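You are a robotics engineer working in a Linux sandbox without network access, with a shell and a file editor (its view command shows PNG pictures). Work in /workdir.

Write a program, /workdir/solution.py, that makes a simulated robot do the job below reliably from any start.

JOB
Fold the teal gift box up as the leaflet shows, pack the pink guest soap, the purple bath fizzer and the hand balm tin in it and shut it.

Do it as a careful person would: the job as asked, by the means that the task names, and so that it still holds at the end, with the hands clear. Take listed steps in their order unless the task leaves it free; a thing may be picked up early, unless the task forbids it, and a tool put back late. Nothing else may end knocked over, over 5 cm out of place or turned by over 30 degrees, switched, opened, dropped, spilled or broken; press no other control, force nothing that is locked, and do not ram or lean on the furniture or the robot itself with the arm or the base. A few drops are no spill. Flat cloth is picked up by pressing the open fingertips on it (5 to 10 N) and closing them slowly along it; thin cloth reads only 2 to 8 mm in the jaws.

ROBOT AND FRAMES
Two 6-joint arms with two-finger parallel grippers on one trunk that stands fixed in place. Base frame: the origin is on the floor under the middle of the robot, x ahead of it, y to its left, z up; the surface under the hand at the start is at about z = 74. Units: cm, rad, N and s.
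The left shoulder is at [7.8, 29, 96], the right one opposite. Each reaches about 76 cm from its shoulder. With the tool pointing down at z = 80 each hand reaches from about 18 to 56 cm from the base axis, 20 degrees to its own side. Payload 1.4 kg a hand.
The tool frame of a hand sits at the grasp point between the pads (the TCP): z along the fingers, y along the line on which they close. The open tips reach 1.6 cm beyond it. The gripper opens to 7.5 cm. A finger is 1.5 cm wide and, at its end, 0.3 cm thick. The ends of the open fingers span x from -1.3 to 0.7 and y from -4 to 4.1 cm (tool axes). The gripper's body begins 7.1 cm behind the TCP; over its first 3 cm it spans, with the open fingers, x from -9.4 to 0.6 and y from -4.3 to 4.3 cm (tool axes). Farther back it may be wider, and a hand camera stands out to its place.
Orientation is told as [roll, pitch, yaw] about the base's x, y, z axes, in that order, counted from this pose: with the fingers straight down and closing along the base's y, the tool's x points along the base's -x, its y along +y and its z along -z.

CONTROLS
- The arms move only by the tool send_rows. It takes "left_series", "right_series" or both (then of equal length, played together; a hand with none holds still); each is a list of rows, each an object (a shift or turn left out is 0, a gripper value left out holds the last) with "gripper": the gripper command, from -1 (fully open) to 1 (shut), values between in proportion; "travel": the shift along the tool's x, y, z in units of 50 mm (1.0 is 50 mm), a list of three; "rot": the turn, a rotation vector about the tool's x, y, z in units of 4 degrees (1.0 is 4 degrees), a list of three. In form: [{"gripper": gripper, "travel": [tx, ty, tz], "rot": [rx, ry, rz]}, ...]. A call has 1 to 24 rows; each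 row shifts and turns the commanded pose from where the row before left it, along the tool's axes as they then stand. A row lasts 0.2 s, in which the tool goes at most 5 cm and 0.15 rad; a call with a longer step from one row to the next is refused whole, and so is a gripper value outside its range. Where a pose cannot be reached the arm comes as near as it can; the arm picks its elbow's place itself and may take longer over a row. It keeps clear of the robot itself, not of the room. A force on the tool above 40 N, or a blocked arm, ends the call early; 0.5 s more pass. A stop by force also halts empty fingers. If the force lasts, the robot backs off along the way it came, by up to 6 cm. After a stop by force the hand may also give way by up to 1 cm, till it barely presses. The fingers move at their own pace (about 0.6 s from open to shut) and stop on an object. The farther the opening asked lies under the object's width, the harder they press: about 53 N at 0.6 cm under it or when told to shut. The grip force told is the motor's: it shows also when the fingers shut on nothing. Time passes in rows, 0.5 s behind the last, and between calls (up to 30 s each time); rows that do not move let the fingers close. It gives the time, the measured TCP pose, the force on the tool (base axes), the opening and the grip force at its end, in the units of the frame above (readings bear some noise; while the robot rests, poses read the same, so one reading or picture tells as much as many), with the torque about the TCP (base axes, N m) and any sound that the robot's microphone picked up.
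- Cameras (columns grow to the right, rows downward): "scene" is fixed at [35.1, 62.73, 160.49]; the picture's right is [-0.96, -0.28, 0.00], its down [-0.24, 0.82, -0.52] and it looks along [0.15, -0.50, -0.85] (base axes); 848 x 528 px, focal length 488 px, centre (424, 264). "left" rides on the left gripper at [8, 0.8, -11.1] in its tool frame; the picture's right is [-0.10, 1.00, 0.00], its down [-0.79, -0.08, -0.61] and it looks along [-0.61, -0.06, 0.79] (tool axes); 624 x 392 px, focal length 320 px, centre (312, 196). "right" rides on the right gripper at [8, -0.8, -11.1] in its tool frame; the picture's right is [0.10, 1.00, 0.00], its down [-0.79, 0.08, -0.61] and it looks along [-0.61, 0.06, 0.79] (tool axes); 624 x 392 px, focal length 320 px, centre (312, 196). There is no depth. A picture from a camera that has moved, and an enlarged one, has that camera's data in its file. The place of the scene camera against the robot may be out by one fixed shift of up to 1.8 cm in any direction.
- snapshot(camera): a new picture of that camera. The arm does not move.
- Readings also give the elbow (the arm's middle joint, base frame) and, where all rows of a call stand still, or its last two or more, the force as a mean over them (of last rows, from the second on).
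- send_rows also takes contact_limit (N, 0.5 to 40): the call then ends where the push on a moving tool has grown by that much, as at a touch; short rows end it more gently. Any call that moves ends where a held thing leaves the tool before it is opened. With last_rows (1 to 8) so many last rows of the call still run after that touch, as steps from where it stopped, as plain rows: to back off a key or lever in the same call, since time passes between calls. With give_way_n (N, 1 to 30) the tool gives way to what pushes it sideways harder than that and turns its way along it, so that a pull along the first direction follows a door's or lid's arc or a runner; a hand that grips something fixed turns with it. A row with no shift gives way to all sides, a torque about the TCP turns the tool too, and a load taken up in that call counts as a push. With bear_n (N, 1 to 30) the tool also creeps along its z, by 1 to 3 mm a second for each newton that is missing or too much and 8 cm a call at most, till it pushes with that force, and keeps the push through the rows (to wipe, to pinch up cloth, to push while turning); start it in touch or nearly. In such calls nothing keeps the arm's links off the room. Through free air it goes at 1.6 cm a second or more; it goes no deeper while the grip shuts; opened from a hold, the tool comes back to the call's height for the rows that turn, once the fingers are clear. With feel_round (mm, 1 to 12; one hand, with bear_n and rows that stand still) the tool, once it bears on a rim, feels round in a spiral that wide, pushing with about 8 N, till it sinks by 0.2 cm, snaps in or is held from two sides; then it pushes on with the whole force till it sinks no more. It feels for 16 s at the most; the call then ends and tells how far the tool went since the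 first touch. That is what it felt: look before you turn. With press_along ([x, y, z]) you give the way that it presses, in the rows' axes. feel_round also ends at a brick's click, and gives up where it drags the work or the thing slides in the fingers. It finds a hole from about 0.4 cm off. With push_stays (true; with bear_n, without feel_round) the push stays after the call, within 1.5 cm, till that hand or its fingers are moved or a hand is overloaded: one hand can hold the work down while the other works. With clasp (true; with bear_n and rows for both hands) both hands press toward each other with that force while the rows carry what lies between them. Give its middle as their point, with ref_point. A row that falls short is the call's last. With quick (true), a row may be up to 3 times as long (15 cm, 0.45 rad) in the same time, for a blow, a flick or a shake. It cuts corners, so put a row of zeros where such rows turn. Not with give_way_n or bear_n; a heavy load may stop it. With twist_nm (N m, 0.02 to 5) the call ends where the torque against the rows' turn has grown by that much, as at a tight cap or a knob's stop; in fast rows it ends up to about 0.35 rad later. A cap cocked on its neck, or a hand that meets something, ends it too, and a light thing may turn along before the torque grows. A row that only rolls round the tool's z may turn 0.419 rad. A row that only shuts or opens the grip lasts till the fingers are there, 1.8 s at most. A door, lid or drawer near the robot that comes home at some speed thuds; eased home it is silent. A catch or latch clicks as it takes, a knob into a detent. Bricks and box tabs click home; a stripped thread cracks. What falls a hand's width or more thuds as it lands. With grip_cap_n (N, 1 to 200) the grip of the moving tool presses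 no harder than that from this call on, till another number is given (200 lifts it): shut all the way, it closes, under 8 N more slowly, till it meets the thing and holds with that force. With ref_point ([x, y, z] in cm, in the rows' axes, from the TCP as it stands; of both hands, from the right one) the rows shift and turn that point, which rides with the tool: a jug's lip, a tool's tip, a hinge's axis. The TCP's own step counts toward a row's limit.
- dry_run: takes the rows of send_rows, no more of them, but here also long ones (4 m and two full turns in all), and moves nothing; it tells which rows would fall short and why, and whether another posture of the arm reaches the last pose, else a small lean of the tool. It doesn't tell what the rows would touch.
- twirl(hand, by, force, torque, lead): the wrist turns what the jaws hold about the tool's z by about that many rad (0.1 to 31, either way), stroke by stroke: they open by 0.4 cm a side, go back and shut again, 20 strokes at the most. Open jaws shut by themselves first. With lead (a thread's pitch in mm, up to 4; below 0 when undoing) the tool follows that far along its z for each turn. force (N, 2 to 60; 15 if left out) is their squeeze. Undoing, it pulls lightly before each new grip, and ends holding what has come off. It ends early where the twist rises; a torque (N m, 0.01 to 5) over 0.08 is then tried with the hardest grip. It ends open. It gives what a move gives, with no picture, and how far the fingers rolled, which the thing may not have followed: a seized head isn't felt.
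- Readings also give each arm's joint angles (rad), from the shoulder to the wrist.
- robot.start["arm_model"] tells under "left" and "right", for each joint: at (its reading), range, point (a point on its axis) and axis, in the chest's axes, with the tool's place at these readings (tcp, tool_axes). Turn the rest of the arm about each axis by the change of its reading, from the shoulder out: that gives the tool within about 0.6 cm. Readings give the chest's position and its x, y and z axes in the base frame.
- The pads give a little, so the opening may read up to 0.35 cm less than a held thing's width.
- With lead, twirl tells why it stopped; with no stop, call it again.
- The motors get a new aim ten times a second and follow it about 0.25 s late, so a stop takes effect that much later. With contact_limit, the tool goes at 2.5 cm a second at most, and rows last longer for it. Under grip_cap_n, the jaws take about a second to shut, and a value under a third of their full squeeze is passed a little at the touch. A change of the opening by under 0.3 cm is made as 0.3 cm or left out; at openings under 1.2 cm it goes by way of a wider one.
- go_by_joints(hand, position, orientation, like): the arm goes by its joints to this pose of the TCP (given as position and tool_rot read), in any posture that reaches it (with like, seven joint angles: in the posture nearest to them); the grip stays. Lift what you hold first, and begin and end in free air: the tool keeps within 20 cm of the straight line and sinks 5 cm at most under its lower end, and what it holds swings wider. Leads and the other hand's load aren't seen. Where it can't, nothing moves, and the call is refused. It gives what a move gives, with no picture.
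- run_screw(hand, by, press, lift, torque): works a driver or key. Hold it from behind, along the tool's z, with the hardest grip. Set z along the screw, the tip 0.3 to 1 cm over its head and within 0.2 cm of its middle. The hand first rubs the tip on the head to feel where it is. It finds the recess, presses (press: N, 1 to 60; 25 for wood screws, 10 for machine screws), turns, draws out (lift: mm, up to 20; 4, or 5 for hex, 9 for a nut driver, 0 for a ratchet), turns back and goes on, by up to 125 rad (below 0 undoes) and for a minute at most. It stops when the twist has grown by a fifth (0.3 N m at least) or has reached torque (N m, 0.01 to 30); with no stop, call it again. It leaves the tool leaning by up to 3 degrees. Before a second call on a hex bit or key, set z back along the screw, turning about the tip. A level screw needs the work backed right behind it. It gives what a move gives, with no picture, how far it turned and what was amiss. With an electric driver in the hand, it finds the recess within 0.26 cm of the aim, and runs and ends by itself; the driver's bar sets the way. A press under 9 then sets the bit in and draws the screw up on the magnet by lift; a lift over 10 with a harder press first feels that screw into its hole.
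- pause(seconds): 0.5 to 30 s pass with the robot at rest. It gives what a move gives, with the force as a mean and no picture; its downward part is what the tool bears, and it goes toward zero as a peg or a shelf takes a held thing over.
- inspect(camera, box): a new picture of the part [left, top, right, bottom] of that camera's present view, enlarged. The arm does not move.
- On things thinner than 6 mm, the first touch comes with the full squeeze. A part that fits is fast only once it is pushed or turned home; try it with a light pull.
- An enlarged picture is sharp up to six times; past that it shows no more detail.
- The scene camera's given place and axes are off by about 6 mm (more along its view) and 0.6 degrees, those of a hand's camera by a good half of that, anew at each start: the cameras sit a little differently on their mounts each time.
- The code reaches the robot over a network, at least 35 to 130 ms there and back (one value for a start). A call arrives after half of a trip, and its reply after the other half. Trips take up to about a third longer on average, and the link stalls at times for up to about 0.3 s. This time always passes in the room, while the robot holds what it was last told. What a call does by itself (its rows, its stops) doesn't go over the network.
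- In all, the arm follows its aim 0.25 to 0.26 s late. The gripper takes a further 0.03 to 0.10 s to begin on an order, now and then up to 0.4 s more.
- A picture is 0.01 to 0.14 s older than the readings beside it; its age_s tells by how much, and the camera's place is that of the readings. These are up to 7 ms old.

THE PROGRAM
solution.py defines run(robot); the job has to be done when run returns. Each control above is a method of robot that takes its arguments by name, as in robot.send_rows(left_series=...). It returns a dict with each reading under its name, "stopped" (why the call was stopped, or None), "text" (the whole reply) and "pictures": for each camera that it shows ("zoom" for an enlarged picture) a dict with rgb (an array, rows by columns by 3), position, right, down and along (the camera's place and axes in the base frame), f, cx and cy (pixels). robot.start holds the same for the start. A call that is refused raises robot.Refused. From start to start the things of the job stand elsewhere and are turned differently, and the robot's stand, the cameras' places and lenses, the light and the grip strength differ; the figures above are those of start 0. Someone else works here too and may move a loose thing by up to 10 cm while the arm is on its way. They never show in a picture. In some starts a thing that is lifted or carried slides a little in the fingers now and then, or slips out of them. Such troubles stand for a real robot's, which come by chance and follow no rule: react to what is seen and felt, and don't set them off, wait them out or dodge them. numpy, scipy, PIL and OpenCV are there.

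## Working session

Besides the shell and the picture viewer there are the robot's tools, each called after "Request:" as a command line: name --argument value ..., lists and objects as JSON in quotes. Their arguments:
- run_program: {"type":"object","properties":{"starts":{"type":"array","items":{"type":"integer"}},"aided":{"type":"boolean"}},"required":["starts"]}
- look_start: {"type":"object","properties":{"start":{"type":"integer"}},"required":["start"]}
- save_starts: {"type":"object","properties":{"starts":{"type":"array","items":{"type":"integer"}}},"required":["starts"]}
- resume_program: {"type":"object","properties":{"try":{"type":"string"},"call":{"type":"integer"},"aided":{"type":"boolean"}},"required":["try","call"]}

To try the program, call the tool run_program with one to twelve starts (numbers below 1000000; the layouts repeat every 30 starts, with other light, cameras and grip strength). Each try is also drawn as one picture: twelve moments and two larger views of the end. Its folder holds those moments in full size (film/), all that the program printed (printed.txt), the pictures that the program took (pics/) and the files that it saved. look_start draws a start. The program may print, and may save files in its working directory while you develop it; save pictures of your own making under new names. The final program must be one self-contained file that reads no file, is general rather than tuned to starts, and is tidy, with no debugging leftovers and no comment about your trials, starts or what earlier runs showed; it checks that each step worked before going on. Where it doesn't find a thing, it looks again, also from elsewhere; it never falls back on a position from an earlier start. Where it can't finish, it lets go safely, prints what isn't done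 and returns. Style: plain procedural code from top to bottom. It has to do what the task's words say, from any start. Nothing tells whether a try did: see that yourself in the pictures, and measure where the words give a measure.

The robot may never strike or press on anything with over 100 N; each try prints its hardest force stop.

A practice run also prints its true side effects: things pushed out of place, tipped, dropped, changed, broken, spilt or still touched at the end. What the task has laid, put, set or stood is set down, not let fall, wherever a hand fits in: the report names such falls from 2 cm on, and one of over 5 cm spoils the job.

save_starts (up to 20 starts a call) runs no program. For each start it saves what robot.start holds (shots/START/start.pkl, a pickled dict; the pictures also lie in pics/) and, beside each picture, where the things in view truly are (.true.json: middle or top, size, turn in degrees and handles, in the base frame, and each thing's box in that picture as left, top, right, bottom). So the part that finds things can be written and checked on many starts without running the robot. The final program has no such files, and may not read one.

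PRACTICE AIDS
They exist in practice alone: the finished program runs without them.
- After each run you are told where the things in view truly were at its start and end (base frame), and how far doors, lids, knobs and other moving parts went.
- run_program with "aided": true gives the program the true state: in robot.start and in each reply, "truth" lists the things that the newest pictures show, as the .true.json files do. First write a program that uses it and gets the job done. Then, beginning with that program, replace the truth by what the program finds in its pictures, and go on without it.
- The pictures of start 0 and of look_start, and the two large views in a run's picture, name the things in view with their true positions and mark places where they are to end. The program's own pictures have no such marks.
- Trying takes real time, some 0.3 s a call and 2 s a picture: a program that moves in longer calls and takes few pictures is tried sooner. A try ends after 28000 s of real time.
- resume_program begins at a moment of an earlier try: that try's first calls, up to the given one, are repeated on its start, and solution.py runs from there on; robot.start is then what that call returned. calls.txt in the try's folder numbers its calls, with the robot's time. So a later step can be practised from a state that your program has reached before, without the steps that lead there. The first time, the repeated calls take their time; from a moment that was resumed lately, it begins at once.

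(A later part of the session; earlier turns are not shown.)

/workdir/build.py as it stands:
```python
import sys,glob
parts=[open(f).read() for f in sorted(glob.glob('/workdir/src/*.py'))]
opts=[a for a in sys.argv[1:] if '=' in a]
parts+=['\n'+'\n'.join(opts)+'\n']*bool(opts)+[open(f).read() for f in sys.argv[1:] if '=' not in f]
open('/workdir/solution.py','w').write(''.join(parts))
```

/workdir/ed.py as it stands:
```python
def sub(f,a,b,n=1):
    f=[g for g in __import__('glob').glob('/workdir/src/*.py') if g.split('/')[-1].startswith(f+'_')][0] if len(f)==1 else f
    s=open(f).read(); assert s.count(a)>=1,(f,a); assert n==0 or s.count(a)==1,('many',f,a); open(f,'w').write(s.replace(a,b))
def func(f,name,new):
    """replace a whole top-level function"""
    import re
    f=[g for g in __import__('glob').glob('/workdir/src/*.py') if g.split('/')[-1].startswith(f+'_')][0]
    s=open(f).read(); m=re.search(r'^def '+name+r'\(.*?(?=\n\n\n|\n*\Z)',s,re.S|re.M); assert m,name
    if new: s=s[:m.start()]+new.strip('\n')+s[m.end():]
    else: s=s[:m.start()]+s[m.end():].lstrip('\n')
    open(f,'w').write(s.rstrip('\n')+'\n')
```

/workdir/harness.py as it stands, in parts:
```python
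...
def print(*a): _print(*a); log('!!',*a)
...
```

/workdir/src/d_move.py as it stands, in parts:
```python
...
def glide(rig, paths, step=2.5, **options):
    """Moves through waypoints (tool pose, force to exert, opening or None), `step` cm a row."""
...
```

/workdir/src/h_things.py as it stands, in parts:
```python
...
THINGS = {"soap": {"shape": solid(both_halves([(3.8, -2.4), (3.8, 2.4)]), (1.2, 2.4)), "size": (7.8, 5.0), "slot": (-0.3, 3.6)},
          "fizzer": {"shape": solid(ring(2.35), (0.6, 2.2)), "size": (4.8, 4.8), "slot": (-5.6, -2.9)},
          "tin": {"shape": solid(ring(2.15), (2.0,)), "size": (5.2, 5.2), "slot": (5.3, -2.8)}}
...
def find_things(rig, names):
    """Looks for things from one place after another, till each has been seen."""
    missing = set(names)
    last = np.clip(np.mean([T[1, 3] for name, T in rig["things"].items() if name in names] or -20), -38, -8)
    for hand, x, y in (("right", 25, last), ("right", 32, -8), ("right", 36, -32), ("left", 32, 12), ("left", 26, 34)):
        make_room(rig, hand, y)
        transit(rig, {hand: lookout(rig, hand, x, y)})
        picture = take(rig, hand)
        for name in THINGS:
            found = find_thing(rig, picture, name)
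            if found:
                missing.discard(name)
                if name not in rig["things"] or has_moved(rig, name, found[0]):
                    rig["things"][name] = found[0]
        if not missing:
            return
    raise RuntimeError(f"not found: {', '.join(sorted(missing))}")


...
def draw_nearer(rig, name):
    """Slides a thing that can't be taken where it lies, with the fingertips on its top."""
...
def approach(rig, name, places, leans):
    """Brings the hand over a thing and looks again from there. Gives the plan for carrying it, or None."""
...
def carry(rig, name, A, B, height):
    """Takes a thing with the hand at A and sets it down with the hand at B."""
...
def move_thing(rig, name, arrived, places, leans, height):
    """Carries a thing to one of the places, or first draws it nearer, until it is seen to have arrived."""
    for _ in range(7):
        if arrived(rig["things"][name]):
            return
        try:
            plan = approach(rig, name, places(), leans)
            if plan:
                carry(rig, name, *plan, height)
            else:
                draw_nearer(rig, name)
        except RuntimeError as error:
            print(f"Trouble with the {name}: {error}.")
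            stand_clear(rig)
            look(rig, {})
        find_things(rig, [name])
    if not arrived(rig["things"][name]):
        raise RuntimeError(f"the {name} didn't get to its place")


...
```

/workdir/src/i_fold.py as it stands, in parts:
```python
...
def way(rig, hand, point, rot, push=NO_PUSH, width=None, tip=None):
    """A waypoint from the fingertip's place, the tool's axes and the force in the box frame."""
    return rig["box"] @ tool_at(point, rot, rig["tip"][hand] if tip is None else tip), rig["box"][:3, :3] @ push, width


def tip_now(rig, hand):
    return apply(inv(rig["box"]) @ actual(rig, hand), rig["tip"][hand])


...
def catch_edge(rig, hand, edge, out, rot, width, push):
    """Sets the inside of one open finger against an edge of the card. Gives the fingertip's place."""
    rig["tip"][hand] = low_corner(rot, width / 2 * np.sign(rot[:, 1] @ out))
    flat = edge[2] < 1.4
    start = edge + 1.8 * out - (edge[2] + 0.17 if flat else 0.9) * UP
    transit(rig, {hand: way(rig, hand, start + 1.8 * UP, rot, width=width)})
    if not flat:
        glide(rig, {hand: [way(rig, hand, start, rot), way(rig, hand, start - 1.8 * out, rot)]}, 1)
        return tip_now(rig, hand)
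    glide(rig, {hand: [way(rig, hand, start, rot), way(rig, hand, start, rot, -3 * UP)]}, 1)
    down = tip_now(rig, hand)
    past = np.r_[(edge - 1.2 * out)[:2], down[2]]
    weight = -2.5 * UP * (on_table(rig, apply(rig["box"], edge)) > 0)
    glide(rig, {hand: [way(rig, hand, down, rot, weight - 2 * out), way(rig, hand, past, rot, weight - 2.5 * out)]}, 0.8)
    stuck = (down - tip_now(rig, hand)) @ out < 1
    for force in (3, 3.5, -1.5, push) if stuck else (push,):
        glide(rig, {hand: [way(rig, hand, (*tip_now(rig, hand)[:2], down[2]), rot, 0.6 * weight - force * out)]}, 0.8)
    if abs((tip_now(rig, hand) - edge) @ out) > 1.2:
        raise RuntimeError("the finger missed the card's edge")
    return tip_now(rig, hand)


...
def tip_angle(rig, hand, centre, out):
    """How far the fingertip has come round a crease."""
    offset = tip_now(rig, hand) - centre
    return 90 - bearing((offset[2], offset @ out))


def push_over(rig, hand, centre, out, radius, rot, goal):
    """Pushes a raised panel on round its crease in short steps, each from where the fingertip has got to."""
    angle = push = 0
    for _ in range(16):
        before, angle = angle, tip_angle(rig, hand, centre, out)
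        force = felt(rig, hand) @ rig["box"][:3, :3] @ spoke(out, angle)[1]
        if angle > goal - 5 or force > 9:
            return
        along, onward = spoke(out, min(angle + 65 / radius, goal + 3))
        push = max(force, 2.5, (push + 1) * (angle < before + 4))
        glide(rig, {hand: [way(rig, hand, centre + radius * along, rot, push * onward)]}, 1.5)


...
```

View /workdir/runs/075_start72/film.png

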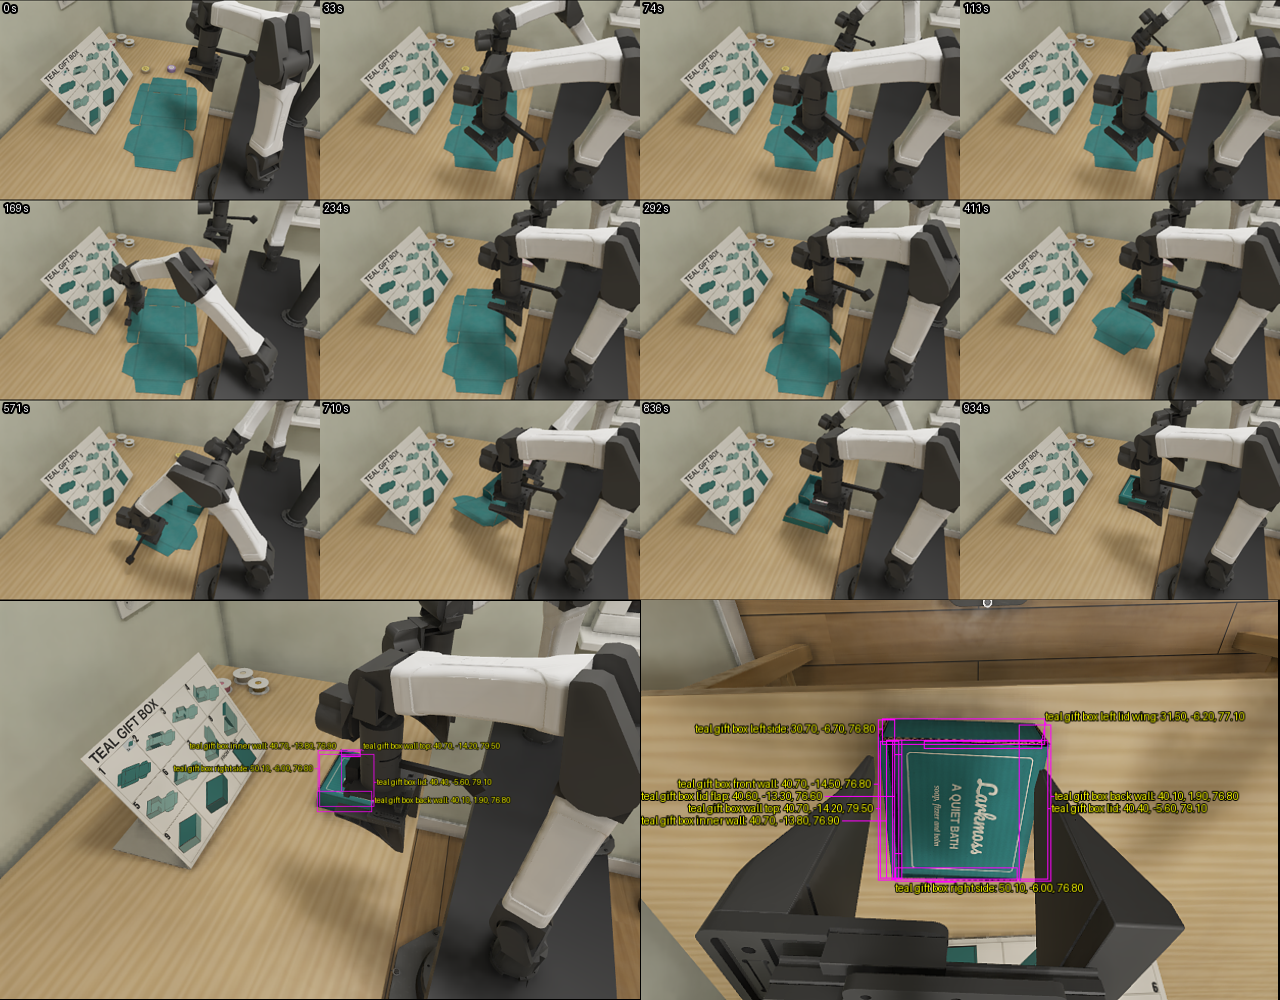

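```bash
cd /workdir && python3 - <<'P'
import glob,re,collections
n=collections.Counter()
for f in sorted(glob.glob('runs/07[2-5]*/steps.txt')):
    L=open(f).read().split('\n')
    for i,l in enumerate(L):
        if l.startswith('CP'): cp=l.split()[1]+l.split()[-1]
        if 'catch_edge:13' in l:
            n[cp]+=1
            if 'catch_edge:16' in L[i+2]:
                print(f[5:17],cp,' | '.join(re.sub(r'.*?([LR]\[.*?\] F\[.*?\]).*',r'\1',x) for x in L[i-1:i+5]))
print(n)
P
```

```text
072_start34/ 5.5wing L[-15.9 24.2 -0.] F[0. -0.3 -2.8] | L[-15.4 24.3 -0.1] F[4.5 -0.3 -2.9] | L[-15.3 24.2 -0.] F[2.6 0.2 -1.1] | L[-15.3 24.2 -0.] F[3. 0.2 -0.9] | L[-15.1 24.1 -0.] F[-2.2 1. 0.6] | L[-13.4 24.2 0.1] F[3.1 0.7 2.4]
072_start34/ 5.7flap L[2.5 35. -0.1] F[-0.2 -0.2 -1.7] | L[2.5 35. -0.1] F[0.1 -8.2 -6.3] | L[2.1 33.6 -0.1] F[-0.3 -0.1 2.3] | L[2.1 33.4 -0.1] F[-0.7 -2.8 -0.5] | L[2.1 33.5 -0.1] F[-0.6 1.6 -1.2] | L[2.1 33.5 -0.1] F[-0.8 -6.3 -1.1]
072_start38/ 2.2crease R[-16.6 -2.3 0.] F[0.2 0.9 -4.6] | R[-15.8 -2.5 -0.] F[4.4 0.8 -4.4] | R[-15.5 -2.5 0.] F[3.2 -0. -2.] | R[-14.7 -2.3 0.1] F[2.4 -0.8 -0.8] | R[-15.2 -2.4 0.] F[-1.2 0.1 -1.8] | R[-14.7 -2.6 -0.] F[4. 0.1 -1.]
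072_start39/ 5.5wing L[-15.6 24.4 0.] F[0.5 -1.5 -6.7] | L[-14.8 24.5 -0.] F[4.5 -1.6 -6.2] | L[-14.7 24.5 0.] F[3.2 -0.2 -2.9] | L[-13.6 24.5 0.1] F[2.3 0.7 -0.8] | L[-14.1 24.4 0.] F[-1.1 0. -2.2] | L[-13.7 24.5 0.] F[5.1 -0.2 -1.]
072_start42/ 2.3wall R[-16.6 -3.2 0.2] F[0.7 1.4 -6.4] | R[-16.8 -3.2 0.1] F[6.5 1.6 -8.9] | R[-15. -3.3 0.3] F[0.6 -0.7 1.1] | R[-15. -3.4 0.1] F[3.2 0.1 -0.8] | R[-15. -3.4 0.2] F[-1.8 0.1 -0.8] | R[-15. -3.4 0.1] F[4.6 -0.1 -0.9]
072_start46/ 5.5wing L[-15.2 24.3 0.1] F[0.3 -1.6 -7.5] | L[-15. 24.3 0.] F[4.5 -1. -4.6] | L[-13.5 24.4 0.1] F[1.3 0.6 -0.3] | L[-13.5 24.4 0.1] F[3. 0. -1.4] | L[-14.9 24.3 0.1] F[-0.3 -0.3 -2.1] | L[-13.5 24.5 0.3] F[3.9 -0.5 -1.5]
073_start35/ 5.5wing L[-15.3 24.3 -0.] F[0.3 -1.1 -5.2] | L[-14.6 24.3 0.] F[4.5 -1.5 -5.2] | L[-13.5 24.4 0.] F[2.3 -0.1 -1.4] | L[-13.5 24.3 0.] F[3.4 0. -1.5] | L[-13.7 24.5 -0.] F[-1.4 -0.4 -2.4] | L[-13.6 24.4 0.] F[5.5 0.1 -1.2]
073_start41/ 2.2crease R[-16.7 -2.2 0.1] F[-0.1 0.9 -4.4] | R[-16. -2.4 0.1] F[4.3 0.6 -3.8] | R[-15.5 -2.5 0.1] F[2.6 0. -1.8] | R[-14.7 -2.4 0.3] F[2.1 -0.5 -0.7] | R[-15.6 -2.8 0.1] F[-1.2 0.5 -1.8] | R[-14.6 -2.9 0.1] F[3. -0.3 -0.2]
073_start41/ 2.3wall R[-16.8 -3.1 0.2] F[0.8 1.3 -5.8] | R[-17. -3.2 0.1] F[6.3 1.3 -7.9] | R[-15.2 -3.3 0.5] F[0.8 -0.1 0.3] | R[-14.8 -3.3 0.3] F[1.9 -0.1 -0.2] | R[-15.1 -3.3 0.2] F[-2.7 -0.3 -0.4] | R[-14.8 -3.7 0.3] F[4.6 0.7 -2.2]
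073_start41/ 5.5wing L[-15.2 24. 0.] F[0. -0. -3.6] | L[-14.7 23.9 0.] F[4.4 -0.2 -3.3] | L[-14.7 23.9 0.] F[3.3 -0.6 -3.5] | L[-14.7 23.9 0.] F[3.8 -0.6 -3.1] | L[-14.5 24. 0.] F[-1.8 -0.4 -1.9] | L[-13.5 24. 0.] F[4.4 0.4 0.2]
073_start41/ 5.7flap L[3.2 34.9 0.] F[0.1 -0.3 -3.7] | L[3.2 34.3 0.] F[0.3 -7.2 -5.7] | L[3. 33.5 0.1] F[-0.1 -1.5 0.3] | L[3. 33.4 0.] F[0.1 -3.6 -2.4] | L[3. 33.4 0.] F[0.1 1.5 -1.2] | L[3. 33.5 0.1] F[0.1 -7. -2.5]
074_start66/ 5.5wing L[-15.4 24.2 -0.] F[0.3 -0.8 -5.1] | L[-14.7 24.2 -0.1] F[4.5 -0.6 -4.] | L[-13.4 24.1 0.] F[2. 0.6 -0.3] | L[-13.4 24.1 -0.] F[3.3 0.2 -0.6] | L[-13.4 24. 0.] F[-1.7 0.5 -0.1] | L[-13.5 24.2 -0.] F[5.5 -0.5 -2.1]
075_start69/ 5.5wing L[-15.5 24.3 0.] F[0.5 -1.6 -6.7] | L[-14.7 24.4 -0.] F[4.9 -1.4 -5.5] | L[-14.2 24.4 -0.] F[2.8 0. -2.] | L[-13.5 24.6 0.] F[2.8 -0.4 -2.] | L[-14.1 24.6 -0.] F[-0.6 -0.6 -2.2] | L[-13.6 24.8 -0.] F[5.3 -0.7 -1.9]
075_start72/ 2.2crease R[-16.6 -2.1 0.2] F[0.1 1. -5.3] | R[-16.1 -2.2 0.1] F[4.8 0.6 -4.2] | R[-14.8 -2. 0.2] F[2.1 -0.4 -1.1] | R[-14.9 -2.1 0.1] F[3.2 -0.1 -1.1] | R[-15. -2. 0.2] F[-1.7 0.1 -1.3] | R[-14.9 -2.1 0.2] F[4.4 0.1 -1.6]
075_start72/ 2.3wall R[-16.6 -3.1 0.2] F[0.6 1.2 -5.6] | R[-16.7 -3.2 0.1] F[6.7 1.8 -8.9] | R[-15. -3.3 0.6] F[1.1 -0.4 -0.6] | R[-15. -3.4 0.1] F[3.5 0.3 -1.2] | R[-14.9 -3.4 0.2] F[-1.4 0.5 -1.4] | R[-14.9 -3.4 0.1] F[4.6 -0. -0.9]
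075_start72/ 5.5wing L[-15.5 24. 0.] F[0.1 -0.3 -4.6] | L[-15. 24.2 -0.] F[4.6 -0.5 -3.8] | L[-15. 24. 0.] F[3.2 0.1 -2.3] | L[-15. 24. 0.] F[3.4 -0.2 -2.8] | L[-14.8 24. 0.1] F[-1.8 0.3 -2.] | L[-15. 24.2 0.] F[5.5 -0.7 -3.]
075_start72/ 5.5wing L[-15.4 24.2 -0.] F[0.1 -0.5 -4.9] | L[-15.1 24.1 -0.] F[4.4 -0.6 -4.5] | L[-15. 24.1 0.] F[2.8 -0.1 -2.] | L[-15. 24.2 0.] F[3.3 -0.3 -2.2] | L[-15. 24.2 0.] F[-1.8 0.2 -2.] | L[-13.6 24.2 0.] F[3.9 0.5 -0.4]
075_start72/ 5.7flap L[3.1 34.8 -0.] F[-0.2 0.2 -3.2] | L[3.1 35. -0.1] F[0.3 -8. -6.4] | L[2.7 33.5 -0.] F[-0.3 -0.2 1.2] | L[2.7 33.4 -0.] F[-0.2 -3. -2.5] | L[2.7 33.4 -0.1] F[-0.1 1.9 -2.3] | L[2.7 33.5 -0.] F[-0.4 -6.3 -2.6]
Counter({'2.1crease': 32, '5.5wing': 32, '2.3wall': 28, '5.6wing': 26, '5.7flap': 26, '2.2crease': 24, '2.4wall': 24, '2.2wall': 4})
```

```bash
cd /workdir && cat > /tmp/e.py <<'E'
from ed import *
sub('i','''    stuck = (down - tip_now(rig, hand)) @ out < 1
    for force in (3, 3.5, -1.5, push) if stuck else (push,):
        glide(rig, {hand: [way(rig, hand, (*tip_now(rig, hand)[:2], down[2]), rot, 0.6 * weight - force * out)]}, 0.8)
''','''    for share, force in ((0.6, 3), (0.4, 3), (0, 2.8), (-0.4, 2.5), (-0.8, 2.5), (0.6, push)):
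        if force == push or (down - tip_now(rig, hand)) @ out < 1.1:          # a tip that sticks to the table is eased
            glide(rig, {hand: [way(rig, hand, (*tip_now(rig, hand)[:2], down[2]), rot, share * weight - force * out)]}, 0.8)
''')
sub('h','''    """Carries a thing to one of the places, or first draws it nearer, until it is seen to have arrived."""
    for _ in range(7):
        if arrived(rig["things"][name]):
            return
        try:
            plan = approach(rig, name, places(), leans)
            if plan:
                carry(rig, name, *plan, height)
            else:
                draw_nearer(rig, name)
        except RuntimeError as error:
            print(f"Trouble with the {name}: {error}.")
''','''    """Carries a thing to one of the places, or first draws it nearer, until it is seen to have arrived.
    What has only got there by a mishap is set down anew."""
    mishap = False
    for _ in range(7):
        if arrived(rig["things"][name]) and not mishap:
            return
        try:
            plan, mishap = approach(rig, name, places(), leans), False
            if plan:
                carry(rig, name, *plan, height)
            elif not arrived(rig["things"][name]):
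                draw_nearer(rig, name)
        except RuntimeError as error:
            mishap = True
            print(f"Trouble with the {name}: {error}.")
''')
sub('h','''    for name in THINGS:
        move_thing(rig, name, lambda T: in_box''','''    for name in 2 * list(THINGS):         # the second round is for what has left the box meanwhile
        move_thing(rig, name, lambda T: in_box''')
E
PYTHONPATH=. python3 /tmp/e.py && cat rs.sh && python3 build.py "RESUME=('075_start72','5.5')" MAXSTEPS=3 harness.py
```

```text
#!/bin/bash
# rs.sh RUN CP [opts]: builds for a resume and prints the call number
r=$1; c=$2; shift; shift; cd /workdir; python3 build.py OVERRIDE=1 "RESUME=('$r','$c')" "$@" harness.py; grep "^CP $c " runs/$r/log.txt
```

Request:
resume_program --try "075_start72" --call 294 --aided true

```text
start 72: the program ran to its end; ended at 887 s after 134 calls; force stops 0; side effects: none; picture: runs/076_start72/film.png
truly, at the start (base frame, cm): teal gift box middle [46.6, 1.7, 74.1], turned 16.0 degrees; pink guest soap middle [33.2, -24.7, 75.2], turned 127.0 degrees; teal gift box inside top [46.6, 1.8, 74.3], turned 16.0 degrees; purple bath fizzer middle [53.7, -24.5, 75.1], turned 91.0 degrees; hand balm tin middle [66.7, -18.0, 75.0], turned -74.0 degrees; teal gift box left front ear middle [37.6, -12.0, 74.1], turned to -0.0 degrees (shut 90.0, open 0.0); teal gift box left back ear middle [31.9, 8.7, 74.1], turned to 0.0 degrees (shut 90.0, open 0.0); teal gift box left side middle [34.7, -1.7, 74.1], turned to 0.0 degrees (shut 90.0, open 0.0); teal gift box left lid wing middle [30.0, 19.3, 74.1], turned to 0.0 degrees (shut 90.0, open 0.0); teal gift box inner wall middle [51.1, -14.5, 74.1], turned to -0.0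 degrees (shut 90.0, open 0.0); teal gift box wall top middle [50.3, -11.6, 74.1], turned to -0.0 degrees (shut 90.0, open 0.0); teal gift box front wall middle [49.5, -8.8, 74.1], turned to -0.0 degrees (shut 90.0, open 0.0); teal gift box back wall middle [43.7, 12.1, 74.1], turned to -0.0 degrees (shut 90.0, open 0.0); teal gift box lid middle [40.9, 22.0, 74.1], turned to 0.0 degrees (shut 90.0, open 0.0); teal gift box lid flap middle [38.3, 31.5, 74.1], turned to 0.0 degrees (shut 90.0, open 0.0); teal gift box right back ear middle [55.5, 15.3, 74.1], turned to 0.0 degrees (shut 90.0, open 0.0)
truly, at the end (base frame, cm): teal gift box middle [40.6, -6.4, 74.1], turned 2.0 degrees; pink guest soap middle [40.3, -2.6, 75.5], turned -176.0 degrees; teal gift box inside top [40.6, -6.2, 74.3], turned 2.0 degrees; purple bath fizzer middle [35.1, -9.4, 75.4], turned 97.0 degrees; hand balm tin middle [45.8, -9.1, 75.3], turned -77.0 degrees; teal gift box lid flap middle [39.6, 20.6, 85.2], turned to 57.8 degrees (shut 90.0, open 0.0); teal gift box left lid wing middle [31.0, 12.5, 81.8], turned to 99.1 degrees (shut 90.0, open 0.0); teal gift box left side middle [30.9, -6.8, 76.8], turned to 89.1 degrees (shut 90.0, open 0.0); teal gift box lid middle [39.8, 13.4, 79.8], turned to -1.1 degrees (shut 90.0, open 0.0); teal gift box left back ear middle [33.5, 1.5, 76.8], turned to 82.9 degrees (shut 90.0, open 0.0); teal gift box wall top middle [40.9, -14.2, 79.5], turned to 85.5 degrees (shut 90.0, open 0.0); teal gift box inner wall middle [40.9, -13.9, 76.9], turned to 93.7 degrees (shut 90.0, open 0.0); teal gift box front wall middle [41.0, -14.6, 76.8], turned to 89.5 degrees (shut 90.0, open 0.0); teal gift box right lid wing middle [48.7, 13.2, 81.8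], turned to 99.4 degrees (shut 90.0, open 0.0); teal gift box back wall middle [40.2, 4.2, 75.3], turned to 26.4 degrees (shut 90.0, open 0.0); teal gift box right back ear middle [47.1, 2.1, 76.9], turned to 82.5 degrees (shut 90.0, open 0.0)
truly, parts that move: teal gift box left front ear turns from 90 (shut) to 0 (open) degrees: -0 at the start, -78.9 to 149.8 on the way, 89.6 at the end; teal gift box left back ear turns from 90 (shut) to 0 (open) degrees: 0 at the start, -78.9 to 158.3 on the way, 82.9 at the end; teal gift box left side turns from 90 (shut) to 0 (open) degrees: 0 at the start, 0 to 161.7 on the way, 89.1 at the end; teal gift box left lid wing turns from 90 (shut) to 0 (open) degrees: 0 at the start, 0 to 172 on the way, 99.1 at the end; teal gift box inner wall turns from 90 (shut) to 0 (open) degrees: -0 at the start, -0 to 108.3 on the way, 93.7 at the end; teal gift box wall top turns from 90 (shut) to 0 (open) degrees: -0 at the start, -0.1 to 97.3 on the way, 85.5 at the end; teal gift box front wall turns from 90 (shut) to 0 (open) degrees: -0 at the start, -1.9 to 90.5 on the way, 89.5 at the end; teal gift box back wall turns from 90 (shut) to 0 (open) degrees: -0 at the start, -1.2 to 70.7 on the way, 26.4 at the end
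Trouble with a wing: wing- at 60 degrees.
Trouble with the tin: stopped in row 8 (right hand): the held thing left the tool; the commanded pose is now the measured one.
```

```bash
cd /workdir; cat $(ls -d runs/* | tail -1)/steps.txt | grep -v push_over | cut -c1-130
```

```text
CP 5.5 call 294 t630 a wing
 637 hold_down:8 R[1.7 19.2 0.6] F[-1. -1. -21.3] box[-0. 0.] -1 t29 fe-=90 be-=83 side-=89 wing-=7 inner=94 top=86 front=90 back=
 643 catch_edge:9 L[-15.5 24. 0.1] F[0.3 -0.4 -4.8] box[-0. 0.] -1 t29 
 645 catch_edge:13 L[-15.1 24.2 -0.] F[4.5 -0.5 -4.5] box[-0. 0.] -1 t29 
 646 catch_edge:16 L[-15. 24. 0.] F[3.1 0.2 -2.] box[-0. 0.] -1 t29 
 647 catch_edge:16 L[-15. 24.1 0.] F[3.2 -0.2 -2.4] box[-0. 0.] -1 t29 
 648 catch_edge:16 L[-15. 24. 0.] F[2.5 0.1 -1.] box[-0. 0.] -1 t29 
 648 catch_edge:16 L[-15. 24.1 0.] F[2.2 -0.1 -0.1] box[-0. 0.] -1 t29 
 649 catch_edge:16 L[-13.5 24. 0.2] F[0.6 0.7 2.3] box[-0. 0.] -1 t29 
 650 catch_edge:16 L[-13.6 24. 0.] F[5.2 -0.1 -1.8] box[-0. 0.] -1 t29 wing-=5
 654 raise_panel:19 L[-14.7 24. 2.5] F[6.2 0.3 1.1] box[-0. 0.] -1 t29 wing-=40
 666 fold_lid_panel:9 L[-6.5 24.3 0.2] F[-0.4 0.3 -0.4] box[-0. 0.] -1 t29 
 668 fold_lid_panel:10 L[-9.9 24. 2.9] F[-1.1 1.7 4.] box[-0. 0.] -1 t29 
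 look320 [39. -6.5] -6 ag0.97 err[-0. -0.2] 0.7 wing-=60/57
!! Trouble with a wing: wing- at 60 degrees.
 682 hold_down:8 R[1.7 19.2 0.7] F[-0.9 -0.9 -21.4] box[0.1 0.2] -1 t28 
 688 catch_edge:7 L[-11.5 24.3 2.8] F[-0.7 0.8 1.8] box[0.1 0.2] -1 t28 
 690 raise_panel:19 L[-10.4 24.2 3.2] F[1.8 0.4 0.7] box[0.1 0.2] -1 t28 wing-=98
 697 fold_lid_panel:9 L[-5.9 24. 0.7] F[-0.5 0.5 -2.7] box[0.1 0.2] -1 t28 wing-=172
 699 fold_lid_panel:10 L[-10. 24.1 3.] F[-1.1 1.9 3.7] box[0.1 0.2] -1 t28 wing-=99
 look334 [39. -6.5] -7 ag0.97 err[-0.1 -0.2] 0.6 wing-=100/99
CP 5.6 call 334 t706 a wing
 712 pinch:3 R[-9.5 5.4 5.9] F[0.4 0.2 -1.7] box[0.1 0.2] -1 t28 
 grip right 0.21
 715 drag_once:6 R[-9.5 2.2 5.7] F[0.5 -0.3 -1.2] box[1.1 -0.7] 12 t28 
 717 let_go:2 R[-10.1 4.2 9.4] F[0.4 -0.1 0.5] box[-0. -0.] -0 t28 
 look343 [39.9 -7.4] 6 ag0.97 err[-0.2 -0.2] 0.2
 728 hold_down:8 R[-1.2 19.2 0.6] F[-0.9 -0.8 -21.2] box[0.2 0.2] -0 t28 
 734 catch_edge:9 L[15.2 24.2 -0.1] F[0.1 -0.1 -3.1] box[0.2 0.2] -0 t28 
 736 catch_edge:13 L[13.7 24.4 -0.] F[-4. 0.3 -2.3] box[0.2 0.2] -0 t28 
 736 catch_edge:16 L[13.6 24.4 -0.] F[-5.9 0.4 -1.2] box[0.2 0.2] -0 t28 
 740 raise_panel:19 L[13.6 24.4 2.7] F[-5.9 0.6 1.3] box[0.2 0.2] -0 t28 wing+=53
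 748 fold_lid_panel:9 L[5.6 24.2 0.7] F[0.5 0.4 -3.1] box[0.2 0.2] -0 t28 wing+=172
 750 fold_lid_panel:10 L[9.6 24.1 3.3] F[-0.2 0.9 1.1] box[0.2 0.2] -0 t28 wing+=100
 look359 [39.9 -7.4] 6 ag0.97 err[-0.2 -0.1] 0.2 wing+=104/100
CP 5.7 call 359 t756 the flap
 763 hold_down:8 R[-0.9 19.1 0.6] F[-1. -0.1 -21.9] box[0.2 0.1] -0 t28 
 768 catch_edge:9 L[3. 35. -0.1] F[-0.1 -0. -3.3] box[0.2 0.1] -0 t28 
 769 catch_edge:13 L[3. 33.4 -0.1] F[0. -4.9 -4.9] box[0.2 0.1] -0 t28 
 770 catch_edge:16 L[3. 33.3 -0.] F[-0.6 -6.6 -1.3] box[0.2 0.1] -0 t28 
 774 raise_panel:19 L[3.1 31.3 2.4] F[-0.1 -4.4 -0.8] box[0.2 0.1] -0 t28 flap=73
 777 fold_lid_panel:10 L[3.1 30.7 2.8] F[-0.6 0.6 1.] box[0.2 0.1] -0 t28 flap=65
 look372 [40.1 -7.1] 7 ag0.96 err[-0.1 -0.3] 0.6 flap=64/58
 788 pinch:3 R[-9.5 3.2 3.8] F[0.4 0.6 -1.5] box[0.1 0.3] -1 t0 back=26 flap=58
 grip right 0.24
 793 drag_once:6 R[-8. 4.7 3.7] F[0.6 0.2 -0.7] box[1.5 1.2] -5 t0 
 795 let_go:2 R[-9.6 0.7 6.7] F[0.1 -0.3 1.9] box[0.1 0.1] -1 t0 
 look381 [41.4 -5.9] 4 ag0.97 err[-0.1 -0.2] 1.0
CP 6.0 call 381 t800 pack
 thing383 soap (array([37.7, -38.]), 0, 1559) err [-0.5 -0.6 0.2]
 thing383 fizzer (array([47.3, -38.1]), 0, 584) err [-0.5 -0.6 -0.]
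 thing383 tin (array([55. , -37.9]), 0, 422) err [-0.3 -0.5 0.]
 thing385 soap (array([37.9, -38.]), 0, 8680) err [-0.3 -0.5 0.2]
 808 carry:6 R[-5.2 -31.6 1.1] F[0.5 0. -2.6] box[0.1 0.2] -1 t0 
 grip right 4.98
 815 carry:9 R[-0.2 3.8 7.8] F[0.2 -0.2 0.5] box[0.1 0.2] -1 t0 
 817 carry:10 R[-0.3 3.8 1.4] F[0.8 0.3 -3.8] box[0.1 0.2] -1 t0 
 819 carry:15 R[-0.1 3.8 8.6] F[0.2 0. 1.1] box[0.1 0.2] -1 t0 
 thing393 soap (array([40.8, -2.1]), 6, 1457) err [-0.3 -0.2 1.2]
 thing393 fizzer (array([47.9, -37.4]), 0, 796) err [0.1 0.1 -0.]
 thing393 tin (array([55.6, -37.3]), 0, 364) err [0.4 -0. 0.]
 thing395 fizzer (array([47.8, -38.]), 0, 4451) err [-0. -0.5 -0.]
 829 carry:6 R[4.8 -32.1 1.] F[0.5 -0.1 -1.5] box[0.1 0.2] -1 t0 
 grip right 4.71
 836 carry:9 R[-5.5 -2.5 7.9] F[0.2 -0.3 0.1] box[0.1 0.2] -1 t0 
 837 carry:10 R[-5.5 -2.6 1.2] F[0.5 0.1 -3.2] box[0.1 0.2] -1 t0 
 840 carry:15 R[-5.5 -2.7 8.7] F[0.2 0. 0.9] box[0.1 0.2] -1 t0 
 thing403 soap (array([40.9, -2.]), 6, 1490) err [-0.2 -0.1 1.2]
 thing403 fizzer (array([36.2, -9.]), 0, 562) err [0.2 -0.2 0.]
 thing403 tin (array([55.7, -37.4]), 0, 222) err [0.4 -0.1 0.]
 thing405 tin (array([55.6, -37.6]), 0, 4456) err [0.3 -0.3 0.]
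 849 carry:6 R[12.5 -32.4 1.2] F[0.5 -0.1 -1.6] box[0.1 0.2] -1 t0 
 grip right 5.07
 STOP 854.6 stopped in row 8 (right hand): the held thing left the tool; the commanded pose is now the measured one
 855 carry:9 R[10. -22.2 7.5] F[-0. 0. -0.] box[0.1 0.2] -1 t0 
!! Trouble with the tin: stopped in row 8 (right hand): the held thing left the tool; the commanded pose is now the measured one.
 look413 [41.4 -5.8] 3 ag0.96 err[-0. -0.1] 0.5
 thing415 soap (array([40.3, -2.9]), 5, 1232) err [-0.8 -1. 0.2]
 thing415 fizzer None err None
 thing415 tin (array([53.2, -32.4]), 0, 430) err [-0.4 -0.6 0.]
 thing417 tin (array([53.8, -32.2]), 0, 3804) err [0.1 -0.4 0.]
 871 carry:6 R[11.1 -27.3 1.] F[0.3 0.2 -1.2] box[0. 0.1] -1 t0 
 grip right 5.07
 876 carry:9 R[5.4 -2.9 7.9] F[0.1 -0.1 -0.] box[0. 0.1] -1 t0 
 879 carry:10 R[5.4 -3. 1.2] F[0.2 0.1 -2.5] box[0. 0.1] -1 t0 
 881 carry:15 R[5.4 -3. 8.5] F[-0.2 -0.1 1.3] box[0. 0.] -1 t0 
 thing425 soap (array([40.9, -2.2]), 5, 1479) err [-0.2 -0.2 0.2]
 thing425 fizzer (array([36.3, -9.1]), 0, 563) err [0.3 -0.2 0.]
 thing425 tin (array([47.1, -8.6]), 0, 615) err [0.4 -0.2 0.]
 look428 [41.4 -6.] 3 ag0.94 err[-0. -0.2] 0.5
CP 7.0 call 428 t887 shut
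CP 7.1 call 428 t887 the lid
END wall 428 cpu 7
```

```bash
cd /workdir && grep -A4 -m1 "raise_panel" runs/076_start72/steps.txt | cut -c1-120; cat > rp.py <<'P'
import glob,re,collections,sys
import numpy as np
n=collections.defaultdict(list)
for f in sorted(glob.glob(f'runs/{sys.argv[1]}*/steps.txt')):
    for l in open(f):
        m=re.search(r'raise_panel:\d+ [LR]\[(\S+) (\S+) (\S+)\].*?(side.|wing.|flap)=(\d+)',l)
        if m:
            L=5.25 if 'side' in m[4] else 4.4; dz={'wing-':-.27,'wing+':.47,'flap':.3,'side-':.19,'side+':.39}[m[4]]
            n[m[4]].append(f"{m[5]}/{L*np.sin(np.radians(int(m[5])))-float(m[3])-abs(dz):.1f}")
for k,v in n.items(): print(k,*v)
P
python3 rp.py "07[2-6]"
```

```text
 654 raise_panel:19 L[-14.7 24. 2.5] F[6.2 0.3 1.1] box[-0. 0.] -1 t29 wing-=40
 656 push_over:10 L[-12.9 24. 2.5] F[5. 0.6 3.2] box[-0. 0.] -1 t29 
 656 push_over:10 L[-12.8 24. 2.5] F[5.5 0.1 2.9] box[-0. 0.] -1 t29 
 657 push_over:10 L[-12.9 23.9 2.5] F[6.2 0.5 4.6] box[-0. 0.] -1 t29 
 658 push_over:10 L[-12.8 24. 2.6] F[7.4 -0.6 2.7] box[-0. 0.] -1 t29 wing-=42
side- 86/0.5 85/0.6 85/0.5 86/0.5 85/0.8 85/0.3 81/0.6 46/0.8 81/0.6 86/0.6 82/0.5 87/0.3 86/0.5 86/0.8 46/0.9 86/0.7 79/1.0 83/0.6 84/0.5 85/0.5 85/0.6 64/1.2 86/0.6 84/0.7 89/0.4 90/0.8 83/0.6 45/0.7
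side+ 73/0.6 66/0.1 74/0.4 63/0.4 78/0.3 60/0.1 66/0.2 73/0.2 68/0.2 75/0.5 74/0.4 62/0.1 65/0.2 69/0.2 72/0.2 64/0.2 64/0.0 58/0.2 71/0.6 65/0.4 60/0.2 75/0.5 64/0.0 69/0.3 67/0.5 62/0.0 71/0.3 72/0.4
wing- 41/0.0 91/0.8 52/0.3 56/0.4 83/0.8 61/0.4 85/0.7 56/0.4 55/0.4 61/0.5 41/0.1 31/-0.4 40/0.1 66/0.6 63/0.9 55/0.2 56/0.6 47/0.0 46/0.3 59/0.6 66/0.9 54/0.2 81/0.7 74/0.8 58/0.8 44/0.3 58/0.5 71/0.9 61/0.3 40/0.1 98/0.9
wing+ 51/0.2 72/0.7 69/0.5 55/0.1 59/0.1 69/0.4 44/0.1 56/0.4 68/0.3 51/0.0 53/0.0 58/0.3 56/0.2 55/0.2 58/0.1 58/0.2 52/0.4 62/0.7 52/0.1 58/-0.0 58/0.2 50/0.4 60/0.4 55/0.1 60/0.4 53/0.2 53/0.3
flap 58/0.9 70/1.4 69/0.9 69/0.7 85/1.3 64/0.6 66/0.5 67/0.8 83/1.3 70/1.3 73/1.3 75/1.6 78/1.2 79/1.5 76/0.9 85/1.2 80/1.2 76/1.6 63/0.5 67/0.6 91/1.8 85/1.7 82/1.9 65/0.5 80/1.2 72/1.0 73/1.5
```

```bash
cd /workdir && grep -A12 -m1 "raise_panel" runs/076_start72/steps.txt | tail -9| cut -c1-120; grep -h -A5 "raise_panel.*wing.=4[0-7]" runs/07[2-5]*/steps.txt | sed 's/box.*t[0-9]* //' | cut -c1-100
```

```text
 658 push_over:10 L[-12.8 24. 2.6] F[7.4 -0.6 2.7] box[-0. 0.] -1 t29 wing-=42
 659 push_over:10 L[-12.6 24.1 2.8] F[8.3 -0.9 1.9] box[-0. 0.] -1 t29 wing-=45
 659 push_over:10 L[-9.8 23.8 3.4] F[6.1 0.3 3.8] box[-0. 0.] -1 t29 wing-=84
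 660 push_over:10 L[-3. 24.1 5.3] F[0.2 0.7 1.1] box[-0. 0.] -1 t29 wing-=57
 662 push_over:10 L[-5.6 24.3 1.3] F[-1. 1. 2.2] box[-0. 0.] -1 t29 
 666 fold_lid_panel:9 L[-6.5 24.3 0.2] F[-0.4 0.3 -0.4] box[-0. 0.] -1 t29 
 668 fold_lid_panel:10 L[-9.9 24. 2.9] F[-1.1 1.7 4.] box[-0. 0.] -1 t29 
 look320 [39. -6.5] -6 ag0.97 err[-0. -0.2] 0.7 wing-=60/57
!! Trouble with a wing: wing- at 60 degrees.
 635 raise_panel:19 L[-14.4 24.2 2.6] F[6. 0.2 2.3] wing-=41
 636 push_over:10 L[-12.6 24.2 2.6] F[6.2 0.1 4.1] 
 637 push_over:10 L[-12.5 24.3 2.7] F[7.2 -0.8 3.] wing-=43
 638 push_over:10 L[-12.4 24.2 2.9] F[8.3 -0.8 3.4] wing-=46
 638 push_over:10 L[-9.7 23.9 3.6] F[6.5 -0.4 3.2] wing-=85
 639 push_over:10 L[-3.2 24.3 5.3] F[0.8 -0.2 0.7] wing-=57
--
 731 raise_panel:19 L[13.5 24.7 2.5] F[-5.2 0.5 1.1] wing+=44
 732 push_over:10 L[10.7 24.8 3.7] F[-4.6 -0.3 -0.4] wing+=67
 733 push_over:10 L[9.9 24.8 3.6] F[-4.4 -0.1 -1.] wing+=82
 734 push_over:10 L[9.3 24.8 3.7] F[-4.7 -0.1 -2.] wing+=92
 735 push_over:10 L[8.1 24.7 3.3] F[-4.1 -0.1 -2.1] wing+=111
 736 push_over:10 L[6.8 24.8 2.5] F[-3.3 0.3 -2.5] wing+=138
--
 695 raise_panel:19 L[-14.8 23.9 2.5] F[6.9 -0.1 0.1] wing-=41
 695 push_over:10 L[-12.6 24. 2.5] F[5.1 -0.1 1.9] 
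 696 push_over:10 L[-12.5 24. 2.5] F[6. -0.2 1.9] 
 697 push_over:10 L[-12.5 24. 2.6] F[6.9 -0.4 1.9] 
 698 push_over:10 L[-12.3 23.9 2.8] F[8.1 -0.6 0.9] wing-=46
 698 push_over:10 L[-12.1 23.8 3.] F[8.9 -0.5 1.2] wing-=50
--
 848 raise_panel:19 L[-15. 24.9 2.5] F[6.1 -0.9 -1.5] wing-=40
 849 push_over:10 L[-11.1 24.9 3.3] F[2.3 -0.5 0.1] wing-=18
 850 push_over:10 L[-7.5 25.5 4.1] F[0.2 -0.8 -1.2] 
 851 push_over:10 L[-6.1 25.3 2.3] F[-0.3 -0. -0.3] 
 856 fold_lid_panel:9 L[-7.3 25.3 0.4] F[0.7 -1. -3.6] 
 858 fold_lid_panel:10 L[-10.4 24.6 3.1] F[-0.3 1. 2.8] 
--
 718 raise_panel:19 L[-13.3 24.2 2.9] F[5. -0.9 0.4] wing-=47
 720 push_over:10 L[-12. 24. 3.] F[6.2 -0.5 2.8] wing-=52
 721 push_over:10 L[-9.2 23.8 3.7] F[3.8 -0.1 3.9] wing-=90
 722 push_over:10 L[-7.6 23.9 3.5] F[2.4 0.6 1.5] wing-=116
 723 push_over:10 L[-6.7 23.7 2.9] F[1.3 0.2 -1.4] wing-=133
 724 push_over:10 L[-6.2 23.8 2.] F[0.8 0.4 -1.3] wing-=150
--
 735 raise_panel:19 L[-13.4 24.2 2.6] F[5.2 -0. 0.6] wing-=46
 736 push_over:10 L[-11.3 24.2 3.1] F[5.5 -0.1 1.1] wing-=56
 737 push_over:10 L[-9.3 24.1 3.7] F[4.6 -0.4 0.5] wing-=86
 738 push_over:10 L[-7.9 24.1 3.6] F[4. -0. -1.1] wing-=110
 739 push_over:10 L[-6.8 24.1 3.1] F[3. -0.5 -3.1] wing-=128
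 740 push_over:10 L[-6. 24. 2.2] F[2.3 -0.1 -3.7] wing-=147
--
 685 raise_panel:19 L[-14.4 24.2 2.5] F[5.8 -0.3 0.8] wing-=44
 686 push_over:10 L[-12.6 24.3 2.5] F[5.2 -0.4 2.1] 
 686 push_over:10 L[-12.6 24.4 2.5] F[5.5 -0.7 2.4] 
 687 push_over:10 L[-12.5 24.3 2.7] F[6.3 -0.5 3.] 
 688 push_over:10 L[-12.1 24.3 3.] F[7.2 -1. 2.1] wing-=51
 689 push_over:10 L[-12. 24.2 3.1] F[6.8 -0.8 1.5] wing-=54
```

```bash
cd /workdir && cat > /tmp/e.py <<'E'
from ed import *
sub('i','''    angle = push = 0
    for _ in range(16):''','''    angle, push = tip_angle(rig, hand, centre, out), 0
    for _ in range(16):''')
sub('i','''        push = max(force, 2.5, (push + 1) * (angle < before + 4))
''','''        push = 2.5 if angle > before + 30 else max(force, 2.5, (push + 1) * (angle < before + 4))
''')
E
PYTHONPATH=. python3 /tmp/e.py && python3 build.py "RESUME=('075_start72','5.5')" MAXSTEPS=1 harness.py
```

```text
(no output)
```

Request:
resume_program --try "075_start72" --call 294 --aided true

```text
start 72: the program ran to its end; ended at 696 s after 35 calls; force stops 1, the hardest at 40 N; side effects: none; picture: runs/077_start72/film.png
truly, at the start (base frame, cm): teal gift box middle [46.6, 1.7, 74.1], turned 16.0 degrees; pink guest soap middle [33.2, -24.7, 75.2], turned 127.0 degrees; teal gift box inside top [46.6, 1.8, 74.3], turned 16.0 degrees; purple bath fizzer middle [53.7, -24.5, 75.1], turned 91.0 degrees; hand balm tin middle [66.7, -18.0, 75.0], turned -74.0 degrees; teal gift box left front ear middle [37.6, -12.0, 74.1], turned to -0.0 degrees (shut 90.0, open 0.0); teal gift box left back ear middle [31.9, 8.7, 74.1], turned to 0.0 degrees (shut 90.0, open 0.0); teal gift box left side middle [34.7, -1.7, 74.1], turned to 0.0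 degrees (shut 90.0, open 0.0); teal gift box left lid wing middle [30.0, 19.3, 74.1], turned to 0.0 degrees (shut 90.0, open 0.0); teal gift box inner wall middle [51.1, -14.5, 74.1], turned to -0.0 degrees (shut 90.0, open 0.0); teal gift box wall top middle [50.3, -11.6, 74.1], turned to -0.0 degrees (shut 90.0, open 0.0); teal gift box front wall middle [49.5, -8.8, 74.1], turned to -0.0 degrees (shut 90.0, open 0.0); teal gift box back wall middle [43.7, 12.1, 74.1], turned to -0.0 degrees (shut 90.0, open 0.0); teal gift box lid middle [40.9, 22.0, 74.1], turned to 0.0 degrees (shut 90.0, open 0.0); teal gift box lid flap middle [38.3, 31.5, 74.1], turned to 0.0 degrees (shut 90.0, open 0.0); teal gift box right back ear middle [55.5, 15.3, 74.1], turned to 0.0 degrees (shut 90.0, open 0.0)
truly, at the end (base frame, cm): teal gift box middle [38.4, -6.1, 77.9], turned -8.0 degrees; pink guest soap middle [36.9, -38.0, 75.2], turned 179.0 degrees; teal gift box inside top [38.5, -5.8, 78.0], turned -8.0 degrees; purple bath fizzer middle [46.5, -38.2, 75.1], turned 87.0 degrees; hand balm tin middle [54.0, -38.1, 75.0], turned -80.0 degrees; teal gift box wall top middle [37.8, -10.5, 86.3], turned to 85.5 degrees (shut 90.0, open 0.0); teal gift box left side middle [29.0, -3.6, 80.3], turned to 89.0 degrees (shut 90.0, open 0.0); teal gift box front wall middle [37.6, -12.0, 84.1], turned to 89.5 degrees (shut 90.0, open 0.0); teal gift box inner wall middle [37.7, -11.4, 83.8], turned to 93.7 degrees (shut 90.0, open 0.0); teal gift box left lid wing middle [32.3, 15.5, 76.2], turned to 98.9 degrees (shut 90.0, open 0.0); teal gift box left back ear middle [32.8, 3.3, 76.5], turned to 83.0 degrees (shut 90.0, open 0.0); teal gift box right side middle [48.2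, -6.1, 80.3], turned to 89.0 degrees (shut 90.0, open 0.0); teal gift box lid flap middle [42.4, 23.7, 74.4], turned to 7.5 degrees (shut 90.0, open 0.0); teal gift box lid middle [41.1, 14.0, 74.2], turned to -0.3 degrees (shut 90.0, open 0.0); teal gift box back wall middle [39.7, 3.8, 74.2], turned to 27.9 degrees (shut 90.0, open 0.0); teal gift box right back ear middle [46.3, 1.5, 76.5], turned to 82.9 degrees (shut 90.0, open 0.0)
truly, parts that move: teal gift box left front ear turns from 90 (shut) to 0 (open) degrees: -0 at the start, -0 to -0 on the way, -0 at the end; teal gift box left back ear turns from 90 (shut) to 0 (open) degrees: 0 at the start, 0 to 83.3 on the way, 83 at the end; teal gift box left side turns from 90 (shut) to 0 (open) degrees: 0 at the start, 0 to 89 on the way, 89 at the end; teal gift box left lid wing turns from 90 (shut) to 0 (open) degrees: 0 at the start, 0 to 171.9 on the way, 98.9 at the end; teal gift box inner wall turns from 90 (shut) to 0 (open) degrees: -0 at the start, -0 to 93.7 on the way, 93.7 at the end; teal gift box wall top turns from 90 (shut) to 0 (open) degrees: -0 at the start, -0 to 85.5 on the way, 85.5 at the end; teal gift box front wall turns from 90 (shut) to 0 (open) degrees: -0 at the start, -0 to 89.5 on the way, 89.5 at the end; teal gift box back wall turns from 90 (shut) to 0 (open) degrees: -0 at the start, -0 to 28.9 on the way, 27.9 at the end
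Trouble with a wing: stopped in row 3 (left hand): the force on the tool passed its limit at 40 N (the readings are from after the stop); the commanded pose is now the measured one.
```

```bash
cd /workdir; cat $(ls -d runs/* | tail -1)/steps.txt | sed 's/box\[.*t[0-9]* //' | cut -c1-100 | tail -n +9
```

```text
 662 hold_down:8 R[1.8 18.8 0.6] F[-1.2 -0.3 -22.3] 
 668 catch_edge:9 L[-15.4 24.3 0.] F[0.5 -1.6 -6.7] 
 670 catch_edge:13 L[-15.1 24.5 0.] F[4.7 -1.5 -5.5] 
 671 catch_edge:16 L[-13.6 24.4 0.3] F[2.2 -0.4 -2.2] 
 672 catch_edge:16 L[-13.7 24.4 0.] F[5.2 0.1 -0.8] wing-=5
 676 raise_panel:19 L[-13.7 24.4 2.8] F[5.4 -0.4 -0.1] wing-=47
 676 push_over:10 L[-12.1 24.5 3.1] F[6. -0.9 -0.7] wing-=51
 677 push_over:10 L[-12. 24.4 3.3] F[6.8 -1.4 -1.6] wing-=55
 678 push_over:10 L[-9.8 24.4 3.5] F[4.8 -0. 1.5] wing-=84
 679 push_over:10 L[-9.4 24.3 3.6] F[3.8 -0.8 -2.9] wing-=90
 680 push_over:10 L[-8.9 24.3 3.5] F[4.6 -0.5 -3.] wing-=98
 680 push_over:10 L[-7.9 24.3 3.2] F[4.5 0. -2.7] wing-=115
 681 push_over:10 L[-7. 24.3 2.7] F[3.4 0.3 -3.] wing-=133
 682 push_over:10 L[-6.3 24.4 1.9] F[2.2 -0.2 -5.] wing-=149
 687 fold_lid_panel:9 L[-6. 24.3 0.7] F[-0.4 0.4 -2.8] wing-=172
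 689 fold_lid_panel:10 L[-9.9 24.6 3.3] F[0.1 -0.2 -0.6] wing-=99
 look329 [39. -6.6] -7 ag0.97 err[-0.1 -0.1] 0.4 wing-=100/99
CP 5.6 call 329 t696 a wing
END wall 115 cpu 2
```

```bash
cd /workdir && head -9 runs/077_start72/steps.txt | cut -c1-220; sed -n 293,303p runs/077_start72/calls.txt | cut -c1-250
```

```text
CP 5.5 call 294 t630 a wing
 637 hold_down:8 R[1.7 19.2 0.7] F[-1. -1. -21.3] box[-0. 0.] -1 t29 fe-=90 be-=83 side-=89 wing-=7 inner=94 top=86 front=90 back=29 flap=7 be+=83 side+=89 fe+=90 wing+=7
 STOP 643.2 stopped in row 3 (left hand): the force on the tool passed its limit at 40 N (the readings are from after the stop); the commanded pose is now the measured one
 643 catch_edge:9 L[-15.5 24.1 0.1] F[-0. -0. -0.1] box[-0. 0.1] -1 t28 
 647 retreat:2 R[1.9 15.7 7.5] F[-0. -0.5 1.2] box[-0. -0.] -1 t28 
 650 retreat:2 L[-16.4 28.8 6.3] F[0. 0.6 2.2] box[-0. -0.] -1 t28 
 look307 [39. -6.5] -7 ag0.97 err[-0.1 -0.1] 0.6 wing-=5/7
!! Trouble with a wing: stopped in row 3 (left hand): the force on the tool passed its limit at 40 N (the readings are from after the stop); the commanded pose is now the measured one.
 662 hold_down:8 R[1.8 18.8 0.6] F[-1.2 -0.3 -22.3] box[0.1 0.] -1 t28 
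293 630.5 s snapshot
294 630.5 s snapshot
295 634.5 s send_rows
296 636.9 s send_rows
297 642.1 s send_rows
298 643.2 s send_rows
299 644.0 s go_by_joints
300 644.8 s go_by_joints
301 645.7 s send_rows
302 647.1 s send_rows
303 648.3 s send_rows
```

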